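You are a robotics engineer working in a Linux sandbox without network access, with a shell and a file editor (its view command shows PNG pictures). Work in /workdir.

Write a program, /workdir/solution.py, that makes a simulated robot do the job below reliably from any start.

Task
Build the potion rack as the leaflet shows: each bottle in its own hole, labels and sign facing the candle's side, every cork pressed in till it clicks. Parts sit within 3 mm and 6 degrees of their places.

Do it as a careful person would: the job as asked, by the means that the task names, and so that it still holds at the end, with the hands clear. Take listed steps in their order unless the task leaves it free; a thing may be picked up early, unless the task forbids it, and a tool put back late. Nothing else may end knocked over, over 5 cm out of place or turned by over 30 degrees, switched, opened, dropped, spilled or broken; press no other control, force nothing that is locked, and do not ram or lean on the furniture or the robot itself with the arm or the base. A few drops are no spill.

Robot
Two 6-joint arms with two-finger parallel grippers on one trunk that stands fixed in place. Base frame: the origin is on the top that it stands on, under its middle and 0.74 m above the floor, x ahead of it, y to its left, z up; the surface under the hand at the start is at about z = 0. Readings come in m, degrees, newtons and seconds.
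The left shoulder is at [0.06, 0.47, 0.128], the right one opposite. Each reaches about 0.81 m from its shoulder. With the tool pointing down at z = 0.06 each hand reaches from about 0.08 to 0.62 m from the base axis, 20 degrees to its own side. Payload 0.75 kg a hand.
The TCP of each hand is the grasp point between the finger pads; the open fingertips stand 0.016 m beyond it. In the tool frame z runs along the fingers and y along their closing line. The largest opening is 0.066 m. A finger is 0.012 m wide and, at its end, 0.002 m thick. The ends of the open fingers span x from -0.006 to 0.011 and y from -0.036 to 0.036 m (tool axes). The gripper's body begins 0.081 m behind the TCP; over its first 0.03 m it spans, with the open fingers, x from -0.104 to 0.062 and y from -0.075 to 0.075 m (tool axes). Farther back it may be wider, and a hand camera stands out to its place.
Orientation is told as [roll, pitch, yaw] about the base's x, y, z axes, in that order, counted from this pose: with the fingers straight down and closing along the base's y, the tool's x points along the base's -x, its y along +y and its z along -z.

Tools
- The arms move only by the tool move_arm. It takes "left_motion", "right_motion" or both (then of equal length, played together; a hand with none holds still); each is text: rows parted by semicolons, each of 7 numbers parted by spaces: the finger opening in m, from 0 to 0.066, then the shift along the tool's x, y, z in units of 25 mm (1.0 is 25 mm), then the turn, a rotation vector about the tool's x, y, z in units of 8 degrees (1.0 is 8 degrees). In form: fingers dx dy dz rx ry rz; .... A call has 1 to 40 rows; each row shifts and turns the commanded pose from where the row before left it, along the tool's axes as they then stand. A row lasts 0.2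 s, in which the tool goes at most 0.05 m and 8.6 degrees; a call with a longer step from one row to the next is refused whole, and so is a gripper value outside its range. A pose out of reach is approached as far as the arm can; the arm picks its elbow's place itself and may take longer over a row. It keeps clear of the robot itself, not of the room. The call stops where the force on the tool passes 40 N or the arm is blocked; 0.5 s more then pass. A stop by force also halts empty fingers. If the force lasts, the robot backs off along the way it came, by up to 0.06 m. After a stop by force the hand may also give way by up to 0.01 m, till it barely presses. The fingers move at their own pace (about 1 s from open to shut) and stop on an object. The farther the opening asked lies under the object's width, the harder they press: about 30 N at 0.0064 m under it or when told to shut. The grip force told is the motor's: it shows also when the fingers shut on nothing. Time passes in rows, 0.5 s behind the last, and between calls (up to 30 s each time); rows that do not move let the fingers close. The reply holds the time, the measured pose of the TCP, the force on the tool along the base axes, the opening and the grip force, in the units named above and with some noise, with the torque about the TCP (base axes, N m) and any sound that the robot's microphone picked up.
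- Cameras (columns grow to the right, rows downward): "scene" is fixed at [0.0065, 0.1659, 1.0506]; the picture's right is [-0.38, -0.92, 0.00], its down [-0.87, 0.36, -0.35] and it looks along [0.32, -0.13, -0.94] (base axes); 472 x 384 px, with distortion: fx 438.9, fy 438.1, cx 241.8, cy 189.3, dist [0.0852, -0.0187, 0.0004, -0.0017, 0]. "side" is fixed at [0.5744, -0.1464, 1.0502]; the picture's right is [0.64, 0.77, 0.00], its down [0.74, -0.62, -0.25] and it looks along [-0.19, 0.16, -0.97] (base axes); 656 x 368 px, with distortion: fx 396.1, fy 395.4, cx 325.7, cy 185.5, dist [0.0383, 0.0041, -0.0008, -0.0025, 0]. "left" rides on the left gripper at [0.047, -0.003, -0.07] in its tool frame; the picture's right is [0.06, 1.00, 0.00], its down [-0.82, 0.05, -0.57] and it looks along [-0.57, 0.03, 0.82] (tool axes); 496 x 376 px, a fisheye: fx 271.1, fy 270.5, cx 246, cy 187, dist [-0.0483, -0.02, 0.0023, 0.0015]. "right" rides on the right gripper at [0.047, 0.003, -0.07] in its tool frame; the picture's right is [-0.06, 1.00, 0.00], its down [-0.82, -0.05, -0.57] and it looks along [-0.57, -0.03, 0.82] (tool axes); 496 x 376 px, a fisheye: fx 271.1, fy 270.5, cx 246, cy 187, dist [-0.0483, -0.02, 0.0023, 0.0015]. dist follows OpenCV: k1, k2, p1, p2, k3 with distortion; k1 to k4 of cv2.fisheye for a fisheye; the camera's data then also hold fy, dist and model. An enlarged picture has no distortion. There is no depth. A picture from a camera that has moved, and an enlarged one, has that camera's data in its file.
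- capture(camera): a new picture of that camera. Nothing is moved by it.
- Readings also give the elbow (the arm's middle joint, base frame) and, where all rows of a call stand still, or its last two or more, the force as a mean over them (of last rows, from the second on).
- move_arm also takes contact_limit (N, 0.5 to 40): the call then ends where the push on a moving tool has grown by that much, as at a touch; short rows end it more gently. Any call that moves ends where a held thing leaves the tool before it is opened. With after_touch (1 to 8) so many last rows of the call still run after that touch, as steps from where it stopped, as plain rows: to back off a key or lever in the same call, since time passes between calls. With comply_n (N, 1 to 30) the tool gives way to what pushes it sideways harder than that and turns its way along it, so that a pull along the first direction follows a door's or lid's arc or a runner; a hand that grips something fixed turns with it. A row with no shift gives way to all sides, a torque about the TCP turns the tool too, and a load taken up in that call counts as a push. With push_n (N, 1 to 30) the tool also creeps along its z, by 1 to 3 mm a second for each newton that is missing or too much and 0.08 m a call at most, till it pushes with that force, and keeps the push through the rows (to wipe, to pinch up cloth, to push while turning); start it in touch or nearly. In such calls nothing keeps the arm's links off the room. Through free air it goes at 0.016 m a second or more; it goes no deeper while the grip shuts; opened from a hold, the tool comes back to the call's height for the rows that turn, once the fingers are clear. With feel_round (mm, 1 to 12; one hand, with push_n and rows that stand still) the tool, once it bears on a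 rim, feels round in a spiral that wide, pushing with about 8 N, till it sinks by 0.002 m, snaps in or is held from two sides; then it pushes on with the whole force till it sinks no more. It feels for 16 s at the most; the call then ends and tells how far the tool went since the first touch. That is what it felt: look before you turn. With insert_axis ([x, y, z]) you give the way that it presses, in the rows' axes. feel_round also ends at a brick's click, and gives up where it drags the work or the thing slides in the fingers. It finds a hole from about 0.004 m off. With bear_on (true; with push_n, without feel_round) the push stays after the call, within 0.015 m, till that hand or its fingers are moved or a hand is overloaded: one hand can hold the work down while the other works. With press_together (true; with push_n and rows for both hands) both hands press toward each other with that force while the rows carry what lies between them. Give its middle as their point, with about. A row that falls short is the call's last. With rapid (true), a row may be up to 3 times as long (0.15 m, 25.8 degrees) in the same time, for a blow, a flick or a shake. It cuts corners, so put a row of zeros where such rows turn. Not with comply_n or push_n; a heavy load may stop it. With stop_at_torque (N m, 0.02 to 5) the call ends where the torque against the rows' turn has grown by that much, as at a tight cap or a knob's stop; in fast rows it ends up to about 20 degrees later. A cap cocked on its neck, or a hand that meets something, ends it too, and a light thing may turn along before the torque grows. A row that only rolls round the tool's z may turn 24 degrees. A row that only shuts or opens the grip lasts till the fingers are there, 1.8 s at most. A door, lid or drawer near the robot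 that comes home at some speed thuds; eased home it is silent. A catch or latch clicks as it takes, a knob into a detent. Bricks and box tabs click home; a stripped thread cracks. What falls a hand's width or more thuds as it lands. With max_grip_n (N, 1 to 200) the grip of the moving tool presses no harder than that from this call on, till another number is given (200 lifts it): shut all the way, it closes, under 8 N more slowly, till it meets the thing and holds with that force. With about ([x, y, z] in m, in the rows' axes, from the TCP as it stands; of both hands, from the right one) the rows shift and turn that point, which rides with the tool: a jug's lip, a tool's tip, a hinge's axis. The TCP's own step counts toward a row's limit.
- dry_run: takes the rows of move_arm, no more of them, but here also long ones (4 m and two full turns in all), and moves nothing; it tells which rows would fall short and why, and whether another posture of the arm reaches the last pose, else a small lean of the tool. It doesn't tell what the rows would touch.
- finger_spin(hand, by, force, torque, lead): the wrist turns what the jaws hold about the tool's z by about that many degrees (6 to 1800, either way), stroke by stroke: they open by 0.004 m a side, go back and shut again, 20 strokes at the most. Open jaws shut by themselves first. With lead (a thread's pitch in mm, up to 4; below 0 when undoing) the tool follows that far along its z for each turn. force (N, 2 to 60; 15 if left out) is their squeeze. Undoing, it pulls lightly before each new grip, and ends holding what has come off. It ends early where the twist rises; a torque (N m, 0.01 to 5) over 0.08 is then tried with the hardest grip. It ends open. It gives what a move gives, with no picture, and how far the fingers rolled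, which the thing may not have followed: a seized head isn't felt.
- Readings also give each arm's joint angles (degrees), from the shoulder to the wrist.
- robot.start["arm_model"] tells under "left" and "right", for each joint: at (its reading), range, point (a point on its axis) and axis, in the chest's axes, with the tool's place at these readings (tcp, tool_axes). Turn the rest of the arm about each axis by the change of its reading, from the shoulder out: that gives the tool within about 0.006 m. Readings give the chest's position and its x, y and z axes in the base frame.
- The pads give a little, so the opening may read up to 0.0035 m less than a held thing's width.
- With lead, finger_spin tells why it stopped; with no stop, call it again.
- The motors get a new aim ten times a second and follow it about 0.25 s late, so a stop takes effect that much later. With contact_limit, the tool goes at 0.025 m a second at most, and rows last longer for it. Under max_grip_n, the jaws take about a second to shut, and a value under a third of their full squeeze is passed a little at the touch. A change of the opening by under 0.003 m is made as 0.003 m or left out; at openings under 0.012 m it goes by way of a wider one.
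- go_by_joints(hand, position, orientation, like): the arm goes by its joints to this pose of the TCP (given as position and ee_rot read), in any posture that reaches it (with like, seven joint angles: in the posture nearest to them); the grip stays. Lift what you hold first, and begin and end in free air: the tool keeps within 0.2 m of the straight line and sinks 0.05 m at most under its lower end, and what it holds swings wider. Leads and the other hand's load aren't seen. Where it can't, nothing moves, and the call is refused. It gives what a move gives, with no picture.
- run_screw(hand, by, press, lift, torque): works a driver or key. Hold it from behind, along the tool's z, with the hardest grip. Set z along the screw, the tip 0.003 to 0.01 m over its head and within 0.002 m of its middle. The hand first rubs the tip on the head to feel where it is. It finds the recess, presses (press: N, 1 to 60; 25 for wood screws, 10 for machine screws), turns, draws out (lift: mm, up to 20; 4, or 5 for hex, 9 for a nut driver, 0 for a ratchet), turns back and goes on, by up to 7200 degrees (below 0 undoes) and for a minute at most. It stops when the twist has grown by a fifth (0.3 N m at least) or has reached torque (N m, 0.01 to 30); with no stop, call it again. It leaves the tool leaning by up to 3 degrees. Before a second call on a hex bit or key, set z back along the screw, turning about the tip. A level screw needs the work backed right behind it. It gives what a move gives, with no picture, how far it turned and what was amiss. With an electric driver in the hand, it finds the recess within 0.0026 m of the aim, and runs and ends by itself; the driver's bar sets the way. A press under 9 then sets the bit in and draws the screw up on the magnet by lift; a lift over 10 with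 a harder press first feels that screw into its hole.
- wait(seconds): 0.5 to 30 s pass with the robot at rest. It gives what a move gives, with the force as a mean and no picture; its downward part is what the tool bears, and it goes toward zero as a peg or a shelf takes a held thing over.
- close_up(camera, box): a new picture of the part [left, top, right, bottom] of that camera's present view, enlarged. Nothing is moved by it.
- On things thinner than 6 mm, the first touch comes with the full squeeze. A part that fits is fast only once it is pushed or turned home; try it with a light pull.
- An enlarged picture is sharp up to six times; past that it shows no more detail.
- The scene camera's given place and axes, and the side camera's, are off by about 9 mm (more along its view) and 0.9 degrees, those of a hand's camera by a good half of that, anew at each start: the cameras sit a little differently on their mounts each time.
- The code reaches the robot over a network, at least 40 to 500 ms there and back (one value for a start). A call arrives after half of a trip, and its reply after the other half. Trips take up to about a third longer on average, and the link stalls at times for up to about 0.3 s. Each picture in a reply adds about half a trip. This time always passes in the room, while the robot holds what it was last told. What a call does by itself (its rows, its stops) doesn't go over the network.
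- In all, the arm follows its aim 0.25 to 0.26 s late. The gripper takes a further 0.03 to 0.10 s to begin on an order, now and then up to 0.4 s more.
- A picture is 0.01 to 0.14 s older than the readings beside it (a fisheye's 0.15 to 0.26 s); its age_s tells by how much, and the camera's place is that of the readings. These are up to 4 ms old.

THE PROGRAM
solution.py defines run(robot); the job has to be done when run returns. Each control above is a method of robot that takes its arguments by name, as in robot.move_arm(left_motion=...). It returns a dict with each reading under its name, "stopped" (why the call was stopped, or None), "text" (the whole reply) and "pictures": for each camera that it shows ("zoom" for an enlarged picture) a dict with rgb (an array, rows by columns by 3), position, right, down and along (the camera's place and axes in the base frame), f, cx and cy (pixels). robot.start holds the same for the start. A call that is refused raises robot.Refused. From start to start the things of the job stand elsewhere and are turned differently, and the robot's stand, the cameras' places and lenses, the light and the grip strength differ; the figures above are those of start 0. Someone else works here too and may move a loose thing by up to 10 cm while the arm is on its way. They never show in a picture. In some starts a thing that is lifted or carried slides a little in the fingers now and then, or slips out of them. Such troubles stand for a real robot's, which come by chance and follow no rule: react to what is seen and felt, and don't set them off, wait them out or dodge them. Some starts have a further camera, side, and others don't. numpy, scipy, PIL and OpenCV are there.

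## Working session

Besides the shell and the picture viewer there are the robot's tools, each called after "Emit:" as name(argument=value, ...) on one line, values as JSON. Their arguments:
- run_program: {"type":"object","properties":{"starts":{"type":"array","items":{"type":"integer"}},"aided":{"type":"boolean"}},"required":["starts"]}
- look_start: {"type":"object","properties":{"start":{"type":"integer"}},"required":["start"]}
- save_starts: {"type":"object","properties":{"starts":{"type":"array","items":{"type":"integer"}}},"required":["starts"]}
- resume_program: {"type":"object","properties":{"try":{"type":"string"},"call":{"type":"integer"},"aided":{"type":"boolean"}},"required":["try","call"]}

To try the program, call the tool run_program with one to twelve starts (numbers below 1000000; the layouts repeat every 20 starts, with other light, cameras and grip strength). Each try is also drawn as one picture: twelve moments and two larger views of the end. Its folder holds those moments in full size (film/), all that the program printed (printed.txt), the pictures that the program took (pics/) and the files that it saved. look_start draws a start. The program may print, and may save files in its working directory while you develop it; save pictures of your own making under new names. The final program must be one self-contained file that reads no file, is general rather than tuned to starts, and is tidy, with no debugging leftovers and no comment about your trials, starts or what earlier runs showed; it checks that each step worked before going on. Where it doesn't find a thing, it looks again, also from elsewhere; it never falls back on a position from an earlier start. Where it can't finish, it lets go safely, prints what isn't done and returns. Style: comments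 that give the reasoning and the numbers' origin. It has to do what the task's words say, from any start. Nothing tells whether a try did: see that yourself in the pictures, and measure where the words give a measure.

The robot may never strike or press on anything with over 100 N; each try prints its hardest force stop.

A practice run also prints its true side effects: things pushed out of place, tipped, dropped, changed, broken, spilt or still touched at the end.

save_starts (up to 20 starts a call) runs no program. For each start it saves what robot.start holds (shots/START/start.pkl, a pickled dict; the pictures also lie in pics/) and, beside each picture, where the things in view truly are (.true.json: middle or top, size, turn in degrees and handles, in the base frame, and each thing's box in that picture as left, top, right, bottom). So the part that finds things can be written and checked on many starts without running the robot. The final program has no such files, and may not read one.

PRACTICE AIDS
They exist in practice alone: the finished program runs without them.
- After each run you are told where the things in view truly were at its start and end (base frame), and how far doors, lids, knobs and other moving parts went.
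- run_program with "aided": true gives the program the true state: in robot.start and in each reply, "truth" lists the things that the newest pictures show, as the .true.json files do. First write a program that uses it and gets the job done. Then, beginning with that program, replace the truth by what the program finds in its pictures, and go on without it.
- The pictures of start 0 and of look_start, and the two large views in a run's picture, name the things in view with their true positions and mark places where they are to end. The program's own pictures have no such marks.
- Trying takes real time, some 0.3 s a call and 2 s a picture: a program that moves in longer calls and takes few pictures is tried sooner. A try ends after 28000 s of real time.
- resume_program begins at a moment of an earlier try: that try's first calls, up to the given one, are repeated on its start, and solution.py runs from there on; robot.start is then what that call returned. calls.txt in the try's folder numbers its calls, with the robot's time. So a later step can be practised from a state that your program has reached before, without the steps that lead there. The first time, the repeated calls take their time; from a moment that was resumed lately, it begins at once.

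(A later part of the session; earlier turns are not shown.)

```bash
cd /workdir && cat src/50_arm.py src/55_calibrate.py
```

```text
# ------------------------------------------------------------------ the arms

CHEST = np.array([0, 0, 0.128])
UPPER_ARM, FOREARM, HAND = 0.3059, 0.3, 0.1997      # link lengths out of robot.start["arm_model"]
LINK = np.array([[0, 0, 1.0], [0, 1, 0], [-1, 0, 0]])
# Joints as used here: bearing, upper arm's rise, elbow's bend, forearm's roll, wrist's bend, hand's roll. The
# limits are the left arm's. They keep some degrees inside the arm's own, off the trunk (which the arm meets at a
# bearing of -77), and off the straight elbow and wrist, where control is lost.
LOWEST = np.array([-74, 14, 24, -150, 14, -168])
HIGHEST = np.array([120, 150, 155, 150, 120, 168])
ELBOW_ROOM = 0.07       # an elbow 0.1 m outside its shoulder would touch the wall beside the table
# How far the readings may be off (degrees, mm): joint zeros, sag under the links' weight, the stand, the camera.
ERROR_SIZES = np.r_[[2.0] * 6, [1.0] * 7, 0.5, 0.5, 1.5, 10, 10, 4, [0.6] * 3, 5, 5, 7]
# By how many degrees each joint trails its command when it falls and when it rises; refined as the arm moves.
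TRAIL = np.array([[-0.12, 0.1, -0.5, -0.15, -0.2, -0.2], [0.12, 1.8, 0.05, 0.15, 0.2, 0.2]])


class Failure(Exception):
    """A step did not work; whoever catches this looks again and tries anew, or gives up."""


def camera_pose(picture):
    return pose(np.array([picture["right"], picture["down"], picture["along"]]).T, picture["position"])


class Arm:
    """One arm. The robot is told poses as its motors read them; all other poses here are true ones, got from the
    readings by way of a model of their errors."""

    def __init__(self, robot, side):
        self.robot, self.side, self.sign = robot, side, 1 if side == "left" else -1
        self.shoulder = CHEST + robot.start["arm_model"][side]["point"][1]
        self.lens = robot.start["pictures"][side]
        self.errors, self.white = np.zeros(len(ERROR_SIZES)), np.ones(3)
        self.note(robot.start)
        self.aim, self.grip, self.trail = self.read, self.opening, TRAIL.copy()
        self.given_mount = inv(self.read) @ camera_pose(self.lens)
        self.home = pose(DOWN, (0.28, 0.37 * self.sign, 0.24))
        self.held, self.hold = None, None       # the part in the fingers, and its pose in the tool frame

    def note(self, reply):
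        self.reply = reply
        self.read = pose(rot("zyx", *reply[self.side + "_ee_rot"][::-1]) @ DOWN, reply[self.side + "_position"])
        self.q = self.backward(self.read)
        self.opening, self.force = reply[self.side + "_opening"], np.array(reply[self.side + "_contact_force"])

    def forward(self, q):
        elbow, wrist = self.joints_at(q)
        R = rot("zyxyx", q[0], q[2] - q[1], *q[3:]) @ LINK
        return pose(R, wrist + HAND * R[:, 2])

    def joints_at(self, q):
        elbow = self.shoulder + UPPER_ARM * rot("zy", q[0], -q[1])[:, 0]
        return elbow, elbow + FOREARM * rot("zy", q[0], q[2] - q[1])[:, 0]

    def backward(self, T):
        """The joint readings for a pose, or for a stack of poses."""
        (x, y, z), tool = (T[..., :3, 3] - HAND * T[..., :3, 2] - self.shoulder).T, T[..., :3, :3].T
        cosine = (x * x + y * y + z * z - UPPER_ARM ** 2 - FOREARM ** 2) / (2 * UPPER_ARM * FOREARM)
        bearing, bend = np.arctan2(y, x), np.arccos(np.clip(cosine, -1, 1))
        rise = np.arctan2(z, np.hypot(x, y)) + np.arctan2(FOREARM * np.sin(bend), UPPER_ARM + FOREARM * np.cos(bend))
        c, s = np.cos(bearing), np.sin(bearing)
        out, side = c * tool[:, 0] + s * tool[:, 1], c * tool[:, 1] - s * tool[:, 0]
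        c, s = np.cos(bend - rise), np.sin(bend - rise)
        along, up = c * out - s * tool[:, 2], s * out + c * tool[:, 2]      # the tool's axes in the forearm's
        return np.degrees([bearing, rise, bend, np.arctan2(side[2], -up[2]), np.arccos(np.clip(along[2], -1, 1)),
                           np.arctan2(along[1], -along[0])]).T

    def strain(self, T):
        """A cost that grows as joints near their limits, and is infinite past them."""
        q = self.backward(T) * (self.sign, 1, 1, 1, 1, 1)
        outward = UPPER_ARM * np.cos(np.radians(q[..., 1:2])) * np.sin(np.radians(q[..., :1]))
        spare = np.concatenate([np.minimum(q - LOWEST, HIGHEST - q) / (6, 20, 20, 20, 20, 20),
                                (ELBOW_ROOM - outward) / 0.03], -1)
        return np.where(spare.min(-1) > 0, np.sum(ramp(spare, 1, 0) ** 2, -1) + 2 * ramp(q[..., 2], 70, 24) ** 2, math.inf)

    def model(self, q, errors=None):
        """The tool's true pose at these joint readings. Each joint sags by the levers of the weights beyond it."""
        e = self.errors if errors is None else errors
        along, across = (self.forward(q)[:3, 2] @ rot("z", q[0]))[:2]
        upper, fore = np.cos(np.radians([q[1], q[1] - q[2]]))
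        sag = [0, e[6] * upper + e[7] * fore + e[8] * along, e[9] * fore + e[10] * along, e[11] * across, e[12] * along, 0]
        R = turn(np.radians(e[13:16]))
        return pose(R, self.shoulder - R @ self.shoulder + e[16:19] * MM) @ self.forward(q + e[:6] + sag)

    def mount(self, errors=None):
        e = self.errors if errors is None else errors
        return nudge(self.given_mount, np.r_[np.radians(e[19:22]), e[22:] * MM])

    def to_read(self, T):
        """What the robot reads when its tool truly is at T."""
        R = T
        for _ in range(3):
            R = T @ inv(self.model(self.backward(R))) @ R
        return R

    @property
    def T(self):
        return self.model(self.q)

    def play(self, aims, grip=None, **options):
        """Take the commanded pose through these, a row each. Tells why the robot stopped, if it did."""
        self.grip = float(np.clip(self.grip if grip is None else grip, 0, 0.066))
        rows = []
        for B in aims:
            for T in line(self.aim, B, 0.045, 8):
                step = inv(self.aim) @ T
                numbers = self.grip, *step[:3, 3] / 0.025, *np.degrees(rotvec(step[:3, :3])) / 8
                rows.append(" ".join(f"{x:.5f}" for x in numbers))
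                self.aim = T
        for i in range(0, len(rows), 40):
            self.note(self.robot.move_arm(**{self.side + "_motion": "; ".join(rows[i:i + 40])}, **options))
            if self.reply["stopped"]:
                self.aim = self.read
                return self.reply["stopped"]
            if "out of reach" in self.reply["text"] or "measured one" in self.reply["text"]:
                self.sync()
                return "out of reach"
        return None

    def sync(self):
        """Make the commanded pose a known one: this is the only call that takes an absolute pose."""
        angles = Rotation.from_matrix(self.read[:3, :3] @ DOWN).as_euler("xyz", degrees=True)
        self.aim = self.read
        self.note(self.robot.go_by_joints(hand=self.side, position=self.read[:3, 3].tolist(), orientation=angles.tolist()))

    def drive(self, path, free=True, **options):
        """Take the joints through these readings. Friction lets each trail its command, so the command leads by
        that much, in the direction in which the joint is going."""
        last, lead, aims = self.q, self.backward(self.aim) - self.q, []
        run = np.zeros(6)
        for i, q in enumerate(path):
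            ahead = path[min(i + 2, len(path) - 1)] - last
            lead = np.where(np.abs(ahead) < 0.06, lead, np.where(ahead > 0, self.trail[1], self.trail[0]))
            run = np.where(run * (q - last) < 0, 0, run) + q - last
            aims.append(self.forward(q + lead))
            last = q
        stopped = self.play(aims + aims[-1:], **options)
        lag = self.backward(self.aim) - self.q
        if not stopped and free:
            self.trail += 0.3 * np.array([run < -1, run > 1]) * np.clip(lag - self.trail, -0.8, 0.8)
        return stopped

    def joints_for(self, T):
        return self.backward(self.to_read(T))

    def move(self, T, step=0.01, **options):
        """Go straight to a true pose."""
        return self.drive([self.joints_for(P) for P in line(self.T, T, step, 5)], **options)

    def follow(self, legs):
        """Go along lists of true poses, with a still row after each so that the corners aren't cut."""
        return self.drive([self.joints_for(T) for leg in legs for T in leg + leg[-1:] * (len(leg) > 1)])

    def joint_steps(self, point, target):
        """By how much the three big joints must turn to bring a point of the tool frame to a target."""
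        steps = np.zeros(3)
        for _ in range(2):
            q = self.q + np.r_[steps, 0, 0, 0]
            at = apply(self.model(q), point)
            J = np.array([apply(self.model(q + d), point) - at for d in 0.1 * np.eye(6)[:3]]).T / 0.1
            steps += np.linalg.solve(J, target - at)
        return steps, J

    def steer(self, point, target, within, height):
        """Bring a point of the tool frame to a target, within tolerances sideways and in height. Only the big
        joints are used, since those of the wrist stick and then jump by 2 mm."""
        for self.count in range(16):
            error = target - apply(self.T, point)
            if math.hypot(*error[:2]) < within and abs(error[2]) < height:
                return True
            steps, J = self.joint_steps(point, target)
            if abs(steps[1]) * np.linalg.norm(J[:, 1]) < height:     # the shoulder has the most slack: spare it
                steps = np.insert(np.linalg.lstsq(J[:, ::2] * [[1], [1], [0.2]], error * (1, 1, 0.2))[0], 1, 0)
            steps = np.r_[steps * (np.abs(steps) * np.linalg.norm(J, axis=0) > 0.5 * within), 0, 0, 0]
            aim, way = self.backward(self.aim), np.sign(steps)
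            slack = np.maximum(way * (self.q + np.where(way > 0, self.trail[1], self.trail[0]) - aim), 0)
            if self.play([self.forward(aim + 0.7 * steps + 0.5 * way * slack)]):
                break
        return False

    def push_joints(self, steps, rows=1, share=0.5):
        """Turn joints by small steps, and by a share of the slack if they aren't yet pulling that way."""
        aim, way = self.backward(self.aim), np.sign(steps)
        aim += share * way * np.maximum(way * (self.q + np.where(way > 0, self.trail[1], self.trail[0]) - aim), 0)
        return self.play([self.forward(aim + np.multiply(steps, (i + 1) / rows)) for i in range(rows)])

    def relax(self, joints):
        aim = self.backward(self.aim)
        aim[joints] = (self.q + self.trail.mean(0))[joints]
        self.play([self.forward(aim)])

    def line_up(self, point, target, within, above):
        for self.count in range(24):
            steps, J = self.joint_steps(point, target)
            lever = np.linalg.norm(J, axis=0)
            steps[1] += above / lever[1]
            off = np.abs(steps) * np.linalg.norm(np.cross(J.T, J[:, 1] / lever[1]), axis=1) > within
            off[1] = steps[1] * lever[1] < -1.5 * MM or steps[1] * lever[1] > 0.7 * above
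            if not off.any():
                return True
            self.push_joints(np.r_[0.7 * steps * off, 0, 0, 0])
        return False

    def press(self, force, rows, **options):
        """Push straight down with a force for so many rows."""
        stopped = self.play([self.aim] * rows, push_n=force, insert_axis=(-self.aim[2, :3]).tolist(), **options)
        return stopped

    def fingers(self, opening):
        self.play([self.aim] * 3, opening)

    def box_for(self, low, high):
        """The box in the fisheye picture whose corners, once undistorted, span from low to high (as tangents)."""
        lens = self.lens
        K, dist = np.array([[lens["f"], 0, lens["cx"]], [0, lens["fy"], lens["cy"]], [0, 0, 1.0]]), np.array(lens["dist"], float)
        asked, size = np.array([low, high]), np.array(lens["rgb"].shape[1::-1])
        for _ in range(6):
            box = cv2.fisheye.distortPoints(asked[None], K, dist)[0].clip([[0, 0], [30, 30]], [size - 30, size])
            got = cv2.fisheye.undistortPoints(np.array([list(itertools.product(*box.T))]), K, dist)[0]
            asked += 0.5 * np.clip([low - got.min(0), high - got.max(0)], -0.3, 0.3)
        return np.r_[box[0], np.maximum(box[1], box[0] + 30)]

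    def look(self, points=None, margin=0.0):
        """An enlarged picture of these points with a margin (m) round them, or of all that lies before the fingers."""
        box = np.array([75, 0, 420, 200])
        if points is not None:
            local = apply(inv(self.T @ self.mount()), np.reshape(points, (-1, 3)))
            depth = np.maximum(local[:, 2:], 0.03)
            low, high = (((local[:, :2] + k * margin) / depth).clip((-1.3, -0.85), (1.3, 0.85)) for k in (-1, 1))
            box = self.box_for(low.min(0), high.max(0))
        picture = self.robot.close_up(camera=self.side, box=[int(x) for x in box])["pictures"]["zoom"]
        self.q = self.backward(camera_pose(picture) @ inv(self.given_mount))
        # The shapes are good to 0.2 mm, which is to stay within a pixel.
        scale = 1.0 if points is None else min(1.0, 5000 * np.median(depth) / picture["f"])
        view = View(picture, self.T @ self.mount(), self.white, scale)
        view.q, view.opening, view.mount = self.q, self.opening, self.mount()
        return view

    def eye_on(self, point, R, distance, off=12):
        """The tool pose, turned as R, at which the camera has a point so many degrees off the tool's direction."""
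        return pose(R, point - R @ (rot("y", -off)[:, 2] * distance + self.mount()[:3, 3]))

# ------------------------------------------------------------------ finding the readings' errors

def fingers_in(view):
    """The fingers as they hide things in this view."""
    return fingers_shape(view.opening), view.T @ inv(view.mount)


class Calibration:
    """Fits both arms' error models, and the kit's x, y and yaw, to sightings of the fingers and of the kit."""

    def __init__(self, arms, rough):
        self.arms, self.rough, self.sightings = arms, rough, []
        self.sizes = np.r_[ERROR_SIZES, ERROR_SIZES, 25, 25, 4]
        self.x, self.cov = np.zeros(len(self.sizes)), np.diag(self.sizes ** 2)

    def plinth(self, x):
        return nudge(self.rough, np.r_[0, 0, math.radians(x[-1]), x[-3:-1] * MM, 0])

    def own(self, arm):
        return np.arange(len(ERROR_SIZES)) + len(ERROR_SIZES) * self.arms.index(arm)

    def expected(self, arm, q, x):
        """The kit's pose in the camera's frame or, with no joint readings given, that of the fingers."""
        errors = x[self.own(arm)]
        return inv(arm.mount(errors)) @ (np.eye(4) if q is None else inv(arm.model(q, errors)) @ self.plinth(x))

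    def slopes(self, arm, q, eye):
        """How the thing seems to move, in front of a camera at eye, when each unknown grows by one."""
        J, now = np.zeros((6, len(self.x))), eye @ self.expected(arm, q, self.x)
        for i in [*self.own(arm), -3, -2, -1]:
            J[:, i] = gap(eye @ self.expected(arm, q, self.x + 0.01 * np.eye(len(self.x))[i]), now) / 0.01
        return J

    def sight(self, arm, view, shape, q, others=(), start=None, least=0.7):
        """Look for the kit or the fingers in a view, and keep the sighting if it is a clear one."""
        T, J = view.T @ self.expected(arm, q, self.x), self.slopes(arm, q, view.T)
        noise = about(spread(0.06, 0.2), view.T, T)
        fit = locate(shape, T, 3 * (J @ self.cov @ J.T + noise), [view], others, None if start is None else [start])
        snap(fit, 'cal')
        print('   cal', arm.side, q is None, round(fit.support, 2), fit.count, fmt(gap(fit.T, T)))
        if fit.support < least or fit.count < 40:
            return False
        soften = np.linalg.inv(np.eye(6) + fit.info @ noise)
        self.sightings.append((arm, q, view.T, fit.T, soften @ fit.info, soften @ fit.pull))
        self.solve()
        return True

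    def solve(self):
        for _ in range(2):
            A = np.diag(self.sizes ** -2.0)
            b = -A @ self.x
            for arm, q, eye, seen, info, pull in self.sightings:
                off = gap(eye @ self.expected(arm, q, self.x), seen)
                J, weight = self.slopes(arm, q, eye), 1 / math.sqrt(1 + off @ info @ off / 30)
                A += weight * J.T @ info @ J
                b += weight * J.T @ (pull - info @ off)
            self.cov = np.linalg.inv(A)
            self.x = self.x + self.cov @ b
        for arm in self.arms:
            arm.errors = self.x[self.own(arm)]
```

```bash
cd /workdir && cat src/60_room.py src/62_kinds.py src/70_bench.py src/71_start.py src/72_plan.py
```

```text
# ------------------------------------------------------------------ keeping clear of things

def skin(sections, step):
    """Points, about step mm apart, on the walls between four-cornered sections."""
    points = []
    for low, high in zip(sections, sections[1:]):
        for t in np.linspace(0, 1, 2 + int(np.abs(high - low).max() / step)):
            ring = low + t * (high - low)
            for a, b in zip(ring, np.roll(ring, -1, 0)):
                points += list(np.linspace(a, b, 1 + int(np.linalg.norm(b - a) / step), endpoint=False))
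    return np.array(points) * MM


def box_skin(corners, step):
    low, high = corners[:4], corners[4:]
    return skin([0 * low + low.mean(0), low, high, 0 * high + high.mean(0)], step)


# The gripper's body in the tool frame: rail, camera with its stalk, the larger camera housing, motor and wrist.
BODY = [block(30, 75, -102, -81), block(16, 10, -97, -72, 46), block(22, 30, -132, -86, -84),
        block(38, 30, -225, -102)]
BODY_POINTS = np.concatenate([box_skin(corners, 16) for corners in BODY])
BODY_ROOM = 7 * MM      # the body is farther from what the camera measures than the fingers are, and less well known
HAND_SHAPE = Shape().solid(np.concatenate(BODY + [block(8, 36, 15, 16)])).done()


@functools.lru_cache(maxsize=None)
def hand_points(opening):
    """Points on the hand, and how much more room than the fingertips each of them needs."""
    fingers = np.concatenate([skin(sections[k], step) for sections in finger_sections(opening)
                              for k, step in ((slice(0, 3), 9), (slice(2, 4), 4))])
    return np.r_[fingers, BODY_POINTS], np.r_[ramp(fingers[:, 2], 0, -0.06) * 3 * MM, [BODY_ROOM] * len(BODY_POINTS)]


def stands_shape():
    """The robot's post and the feet of its arms."""
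    s = Shape().lathe(52, 0, 52, 20).lathe(45, 0, 45, 900)
    for y in (-470, 470):
        s.solid(np.r_[np.c_[circle(115, 60, y), [0] * 32], np.c_[circle(80, 60, y), [170] * 32]][::4])
    return s.done()


STANDS = stands_shape(), np.eye(4)


def furniture(plinth):
    """What stands fixed round the plinth, as (shape, pose)."""
    leaflet = Shape().solid([(x, y, z) for y in (-212, 212) for x, z in ((183, -21), (318, 246), (380, -21))])
    holders = Shape()
    for y in (-290, 290):
        holders.solid(block(21, 11, -13, -3, 125, y))
    for y in (-64, 64):
        holders.solid(block(10, 17, -13, -3, 135, y))
    for y in (-46, 46):
        holders.solid(block(30, 4, -13, -5, -98, y))
    walls = Shape().solid(block(500, 50, -21, 900, 0, -655)).solid(block(50, 700, -21, 900, 450, 0))
    return [(leaflet.done(), plinth), (holders.done(), plinth), (walls.done(), plinth), (PLINTH, plinth), (BOARD, plinth @ BOARD_AT), STANDS]


class Obstacles:
    def __init__(self, things):
        self.things = [(shape, inv(T), *self.bounds(apply(T, shape.points))) for shape, T in things]

    @staticmethod
    def bounds(points, margin=0.03):
        return points.min(0) - margin, points.max(0) + margin

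    def clearance(self, points, room=0.0):
        """The least distance from the points to the table or a thing, told up to about 2 cm."""
        room = np.broadcast_to(room, len(points))
        least, (low, high) = min(0.02, (points[:, 2] - room).min()), self.bounds(points, 0)
        for shape, back, start, end in self.things:
            if np.all(high > start) and np.all(low < end):
                near = np.all((points > start) & (points < end), axis=1)
                if near.any():
                    least = min(least, (shape.distance(apply(back, points[near])) - room[near]).min())
        return least

    def hand(self, T, opening):
        points, room = hand_points(round(opening, 3))
        return self.clearance(apply(T, points), room)


def lifted(arm, T, height):
    """T brought up to a height, and moved sideways as far as the arm's limits demand."""
    steps = np.array(list(itertools.product(np.arange(-15, 16) * 0.01, repeat=2)))
    options = np.tile(raised(T, max(0, height - T[2, 3])), (len(steps), 1, 1))
    options[:, :2, 3] += steps
    return options[np.argmin(arm.strain(options) + 30 * np.linalg.norm(steps, axis=1))] if height else T


def route(arm, goal, obstacles):
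    """Legs of a free way to the goal: up, across by the joints (which also unwinds the wrist), and down."""
    def clearance(poses):
        least = min(obstacles.hand(T, arm.opening) for T in poses)
        if arm.held is not None:
            least = min(least, *(obstacles.clearance(apply(T @ arm.hold, arm.held.kind.skin)) for T in poses))
        return least

    def by_joints(A, B):
        a, b = arm.backward(A), arm.backward(B)
        count = 1 + int(max(np.abs(b - a)[:3].max() / 3, np.abs(b - a).max() / 6))
        return [arm.forward(a + (b - a) * (i + 1) / count) for i in range(count)]

    start, best = arm.T, (-math.inf, None)
    tight = min(clearance([start]), clearance([goal]), 4 * MM) - 1 * MM
    for detour, height in itertools.product((False, True), (0, 0.12, 0.16, 0.2, 0.24, 0.28, 0.32)):
        A, B = lifted(arm, start, height), lifted(arm, goal, height)
        stops = [A, lifted(arm, arm.home, height), B] if detour else [A, B]
        legs = [line(start, A, 0.02, 7), *(by_joints(*pair) for pair in zip(stops, stops[1:])), line(B, goal, 0.02, 7)]
        allowed = np.isfinite(arm.strain(np.array(sum(legs, []))))
        if not allowed[allowed.argmax():].all():        # it may begin outside the limits, but not leave them
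            continue
        # On the move the arm trails and sags by up to 15 mm.
        spare = min(clearance(sum(legs[1:-1], [A])) - 0.017, clearance(legs[0] + legs[-1]) - tight)
        best = max(best, (spare, legs), key=lambda option: option[0])
        if spare >= 0:
            break
    if best[0] < -0.012:
        raise Failure("no free way for the " + arm.side + " hand")
    return best[1]

# ------------------------------------------------------------------ parts and ways to hold them

PINCH = np.array([2.5, 0, 11]) * MM     # the middle of the patch that grips, 5 mm behind the fingertips
Grasp = collections.namedtuple("Grasp", "T width cost")        # T is the tool's pose in the part's frame
LEANS = (0, 10, -10, 20, -20, 30, -30, 38, -38, 45, -45, 52, -52, 60, -60)


def grasps(point, yaws, width, cost=0.0, leans=LEANS):
    """Grasps at a point (mm), closing along the part's y turned by each yaw, and leaning about that line."""
    turns = [rot("zy", yaw, lean) @ DOWN for yaw in yaws for lean in leans]
    return [Grasp(pose(R, np.multiply(point, MM) - R @ PINCH), width * MM, cost) for R in turns]


class Kind:
    """entry is how far above its place (mm) a part first meets what takes it, and push the force (N) that sets it
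    there. A round part is the same at any yaw."""

    def __init__(self, name, shape, entry, push, ways, is_round=False):
        self.name, self.shape, self.entry, self.push, self.round = name, shape, entry * MM, push, is_round
        self.grasps = [g for g in ways if shape.distance(apply(g.T, BODY_POINTS)).min() > 8 * MM]
        self.turns = np.array([pose(rot("z", yaw)) for yaw in range(0, 360, 15 if is_round else 360)])
        points = np.r_[shape.edges[:, :3], (shape.edges[:, :3] + shape.edges[:, 3:6]) / 2]
        self.skin = points[np.unique((points / 0.005).round(), axis=0, return_index=True)[1]]


SIDES, FACES = (0, 180), (90, 270)
END_KIND = Kind("end", END, 9, 6, grasps((0, 0, 65), SIDES, 6) + grasps((0, 0, 90), SIDES, 6, 1.0))
SHELF_KIND = Kind("shelf", SHELF, 96, 3, grasps((0, 0, 1), SIDES, 15, leans=LEANS[:7]))
SIGN_KIND = Kind("sign", SIGN, 22, 4, grasps((0, 0, 24), FACES, 4))
BOTTLE_KINDS = {c: Kind("bottle", BOTTLES[c], 22, 4, grasps((0, 0, 42), SIDES + FACES, 30)) for c in COLOURS}
CORK_KIND = Kind("cork", CORK, 8, 6, grasps((0, 0, 15), (0,), 19), True)
CANDLE_KIND = Kind("candle", CANDLE, 8, 4, grasps((0, 0, 32), (0,), 16), True)


class Part:
    """place is its pose in the finished rack, from the middle of the plinth's top; hosts are the parts that take
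    it there, if other than the plinth."""

    def __init__(self, name, kind, place, hosts=(), T=None):
        self.name, self.kind, self.shape, self.T = name, kind, kind.shape, T
        self.place, self.hosts, self.placed = shift(*np.multiply(place, MM)), hosts, False

    @property
    def middle(self):
        return apply(self.T, self.shape.middle)


def kit(plinth):
    """The parts in the leaflet's order. The bottles run from left to right as in COLOURS, 46 mm apart."""
    ends = [Part(name + " end", END_KIND, (12, 97 * side, -9), T=plinth @ END_AT[side])
            for name, side in (("right", -1), ("left", 1))]
    shelf = Part("shelf", SHELF_KIND, (12, 0, 18), ends, plinth @ SHELF_AT)
    bottles = [Part(c + " bottle", BOTTLE_KINDS[c], (12, 69 - 46 * i, 0), [shelf]) for i, c in enumerate(COLOURS)]
    corks = [Part(f"cork of the {b.name}", CORK_KIND, b.place[:3, 3] / MM + (0, 0, 58), [b]) for b in bottles]
    sign = Part("sign", SIGN_KIND, (12, 0, 92), ends, plinth @ SIGN_AT)
    return [*ends, shelf, *bottles, *corks, sign, Part("candle", CANDLE_KIND, (-29, -62, -8))]

# ------------------------------------------------------------------ the bench: what stands where

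class Bench:
    def __init__(self, robot):
        self.arms = [Arm(robot, "right"), Arm(robot, "left")]
        self.plinth, self.parts, self.fixed = None, [], [STANDS]

    def lay_out(self, plinth):
        self.plinth, self.parts, self.fixed = plinth, kit(plinth), furniture(plinth)

    def things(self, *but):
        held = [arm.held for arm in self.arms]
        return [(p.shape, p.T) for p in self.parts if p.T is not None and p not in but and p not in held]

    def obstacles(self, arm, *but):
        others = [(HAND_SHAPE, other.T) for other in self.arms if arm and other is not arm]
        return Obstacles(self.fixed + others + self.things(*but))

    def screens(self, arm, view, *but):
        """All that may hide something in this view."""
        held = [(arm.held.shape, arm.T @ arm.hold)] if arm.held is not None and arm.held not in but else []
        return [fingers_in(view)] + held + self.fixed[:2] + self.things(*but)

    def vantages(self, point, distance, slants, *but):
        """Tool poses from which a hand's camera has a free sight of a point between its open fingers, slanting by
        so many degrees from the vertical, as (cost, arm, pose, direction of sight), the cheapest first."""
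        options, obstacles = [], self.obstacles(None)
        for arm, yaw, slant in itertools.product(self.arms, range(0, 360, 30), slants):
            T = arm.eye_on(point, rot("zy", yaw, 30 - slant) @ DOWN, distance, 30)
            view = collections.namedtuple("Eye", "T")(T @ arm.mount())
            cost = arm.strain(T) + 2 * np.linalg.norm(T[:2, 3] - arm.shoulder[:2])
            if cost < 4 and arm.held is None and not unseen(view, point[None], self.fixed[:1] + self.things(*but), 0.01)[0]:
                if min(obstacles.hand(T, 0.066), obstacles.hand(raised(T, -0.04), 0.066)) > 0.012:
                    options.append((cost, arm, T, unit(point - view.T[:3, 3])))
        return sorted(options, key=lambda option: option[0])

    def travel(self, arm, goal):
        """Take one arm to a pose, with the other one out of the way."""
        for other in self.arms:
            if other is not arm and distance_between(other.T, other.home) > 0.05:
                self.go(other, other.home)
        self.go(arm, goal)

    def go(self, arm, goal):
        stopped = arm.follow(route(arm, goal, self.obstacles(arm)))
        if stopped:
            raise Failure(stopped)

# ------------------------------------------------------------------ finding the kit and calibrating on it

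KIT = (Shape().add(PLINTH).add(SHELF, SHELF_AT).add(BOARD, BOARD_AT).add(SIGN, SIGN_AT).add(END, END_AT[1])
       .add(END, END_AT[-1]).done())
# Looks at the kit for the left arm (the right one mirrors them), spread over the postures that the job needs: the
# point looked at (from the plinth, m), the tool's yaw, pitch and roll (degrees), and the distance (m).
CALIBRATION_LOOKS = (
    (-0.035, 0.06, 0, -20, -10, 0.26), (-0.035, 0.06, 0, 0, -30, 0.28), (-0.035, 0.06, -60, -40, 0, 0.3),
    (-0.035, 0.06, -90, -20, 0, 0.28), (-0.035, 0.06, 80, 5, 0, 0.28), (-0.04, 0.0, 0, 10, 0, 0.2),
    (-0.04, 0.0, -150, -10, 10, 0.2), (0.09, 0.22, 20, -10, 0, 0.26), (0.09, 0.22, -130, -25, 0, 0.26),
    (-0.07, 0.17, -60, -25, 0, 0.25), (-0.06, 0.1, 130, -10, -15, 0.24))


def kit_in(view):
    """The plinth's pose as told by the orange shelf that lies before it, or None."""
    mask = cv2.morphologyEx(np.uint8(view.tone("orange") > 0.4), cv2.MORPH_CLOSE, np.ones((5, 5)))
    best = 0.06, None
    for contour in cv2.findContours(mask, cv2.RETR_EXTERNAL, cv2.CHAIN_APPROX_SIMPLE)[0]:
        (x, y), sides, angle = cv2.minAreaRect(np.float32(view.at_height(contour[:, 0], 0.02)[:, :2]))
        misfit = np.abs(np.sort(sides) - (0.054, 0.216)).sum()
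        if misfit < best[0] and view.inside(contour, 2).all():
            yaw = (angle + 90 * (sides[0] > sides[1]) + 90) % 180 - 90
            best = misfit, pose(rot("z", yaw), (x, y, PLINTH_TOP + SHELF_AT[2, 3])) @ inv(SHELF_AT)
    return best[1]


def look_pose(arm, plinth, x, y, yaw, pitch, roll, distance):
    R = plinth[:3, :3] @ rot("zyx", arm.sign * yaw, pitch, arm.sign * roll) @ DOWN
    return lifted(arm, arm.eye_on(apply(plinth, (x, arm.sign * y, 0)), R, distance, 8), 0.16)


def find_kit(bench, arm):
    """A wide view with the kit in it, and the plinth's pose there. The board sets the camera's white balance."""
    grid = np.array(list(itertools.product(np.linspace(-0.13, 0.1, 24), np.linspace(-0.28, 0.28, 40), [-0.013])))
    for x, y in ((0, 0), (0, -0.07), (0, 0.09), (0.07, 0), (-0.07, 0)):
        near = shift(0.31, -0.02, PLINTH_TOP) if bench.plinth is None else bench.plinth
        bench.travel(arm, look_pose(arm, shift(x, y) @ near, -0.05, 0.02, 0, -10, -12, 0.29))
        view = arm.look()
        for red in (1, 0.92, 1.08):
            seen = kit_in(View(view.picture, view.T, (red, 1, 1)))
            if seen is None:
                continue
            pixels = view.project(apply(seen, grid))
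            colours = sample(view.picture["rgb"], pixels[view.inside(pixels)])
            arm.white = np.median(colours[colours[:, 0] > 1.4 * colours[:, 2]], axis=0) / BOARD_RGB
            view = arm.look()
            fit = locate(KIT, seen, spread(3, 15), [view], [fingers_in(view)])
            if fit.support > 0.6:
                return view, fit.T
    raise Failure("the kit is not to be seen")


def calibrate(bench):
    """The readings are off by millimetres and degrees, so each arm first learns its errors from its own camera."""
    calibration = None
    for arm in bench.arms:
        view, seen = find_kit(bench, arm)
        yaw = math.degrees(math.atan2(seen[1, 0], seen[0, 0]))
        calibration = calibration or Calibration(bench.arms, pose(rot("z", yaw), (*seen[:2, 3], PLINTH_TOP)))
        bench.lay_out(calibration.plinth(calibration.x))
        good = [calibration.sight(arm, view, KIT, view.q, [fingers_in(view)], seen)]
        openings = [0.066, 0.03]
        for look in CALIBRATION_LOOKS:
            bench.lay_out(calibration.plinth(calibration.x))
            T = look_pose(arm, bench.plinth, *look)
            if math.isinf(arm.strain(T)) or bench.obstacles(None).hand(raised(T, -0.06), 0.066) < 0:
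                print('   skip', look)
                continue
            bench.travel(arm, T)
            if openings:
                arm.fingers(openings[0])
                view = arm.look(arm.T[:3, 3], 0.045)
                view.T = view.mount
                if calibration.sight(arm, view, fingers_shape(arm.opening), None, least=0.9):
                    openings.pop(0)
                arm.fingers(0.066)
            view = arm.look()
            start = None if sum(good) > 3 else kit_in(view)
            good.append(calibration.sight(arm, view, KIT, view.q, [fingers_in(view), bench.fixed[0]], start))
        if sum(good) < 5 or 0.066 in openings:
            raise Failure(f"the {arm.side} camera gives too few clear views of the kit")
    bench.lay_out(calibration.plinth(calibration.x))
    return calibration

# ------------------------------------------------------------------ choosing hand and grasp

Hold = collections.namedtuple("Hold", "cost T opening")     # T is the part's pose, with the yaw chosen if it is round
Move = collections.namedtuple("Move", "arm grasp start end")


def posture_cost(arm, T):
    """Prefers a tool that points down, on an arm that is well inside its limits."""
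    return arm.strain(T) + (1 + T[..., 2, 2]) * 6


def standoff(part, grasp):
    """How far back along the tool's z the fingertips are clear of the part, with 2 cm to spare."""
    points = apply(inv(grasp.T), part.kind.skin)
    return 0.036 - points[np.abs(points[:, 0]) < 0.035, 2].min()


class Stand:
    """A part at one pose: what it costs each hand to hold it there with each grasp. The part leaves or comes
    upright by rise, and the hand along its own z."""

    def __init__(self, bench, part, T, rise=0.03, obstacles=None):
        self.part, self.rise, self.known = part, rise, {}
        self.obstacles = obstacles or bench.obstacles(None, part)
        self.poses, self.rough = T @ part.kind.turns, {}
        tools = self.poses @ np.array([g.T for g in part.kind.grasps])[:, None]
        # A round part rolls away unless the fingers close on it level.
        uneven = np.abs(tools[..., 2, 1]) * 10 * part.kind.round
        for arm in bench.arms:
            reach = np.maximum(arm.strain(shift(z=rise) @ tools), arm.strain(tools @ shift(z=-0.05)))
            self.rough[arm] = posture_cost(arm, tools) + 0.3 * reach + uneven

    def least(self, arm):
        """For each grasp, the cost if nothing were in the way."""
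        return self.rough[arm].min(1)

    def hold(self, arm, index):
        if (arm, index) not in self.known:
            grasp, best = self.part.kind.grasps[index], Hold(math.inf, None, None)
            for k in np.argsort(self.rough[arm][index]):
                for play in (16 * MM, 9 * MM):
                    cost, tool = self.rough[arm][index, k] + 0.5 * (play < 0.01), self.poses[k] @ grasp.T
                    if cost < best.cost:
                        opening = min(grasp.width + play, 0.066)
                        best = min(best, Hold(cost + self.crowding(tool, grasp, opening), self.poses[k], opening),
                                   key=lambda h: h.cost)
            self.known[arm, index] = best
        return self.known[arm, index]

    def crowding(self, tool, grasp, opening):
        back, least = standoff(self.part, grasp), math.inf
        for T in (tool, tool @ shift(z=-back / 2), tool @ shift(z=-back), raised(tool, self.rise)):
            least = min(least, self.obstacles.hand(T, opening))
            if least < 0:
                return math.inf
        return 3 * ramp(least, 5 * MM, 0) ** 2


def best_move(arms, start, end, limit=math.inf):
    """The cheapest way to carry a part from one stand to another in one grasp, as (cost, move)."""
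    best, all_grasps = (limit, None), start.part.kind.grasps
    options = [(a + b + g.cost, i, arm) for arm in arms
               for i, (a, b, g) in enumerate(zip(start.least(arm), end.least(arm), all_grasps))]
    for least, i, arm in sorted(options, key=lambda option: option[0]):
        if least >= best[0]:
            break
        if start.hold(arm, i).cost < best[0]:
            cost = start.hold(arm, i).cost + end.hold(arm, i).cost + all_grasps[i].cost
            if cost < best[0]:
                best = cost, Move(arm, all_grasps[i], start.hold(arm, i), end.hold(arm, i))
    return best
```

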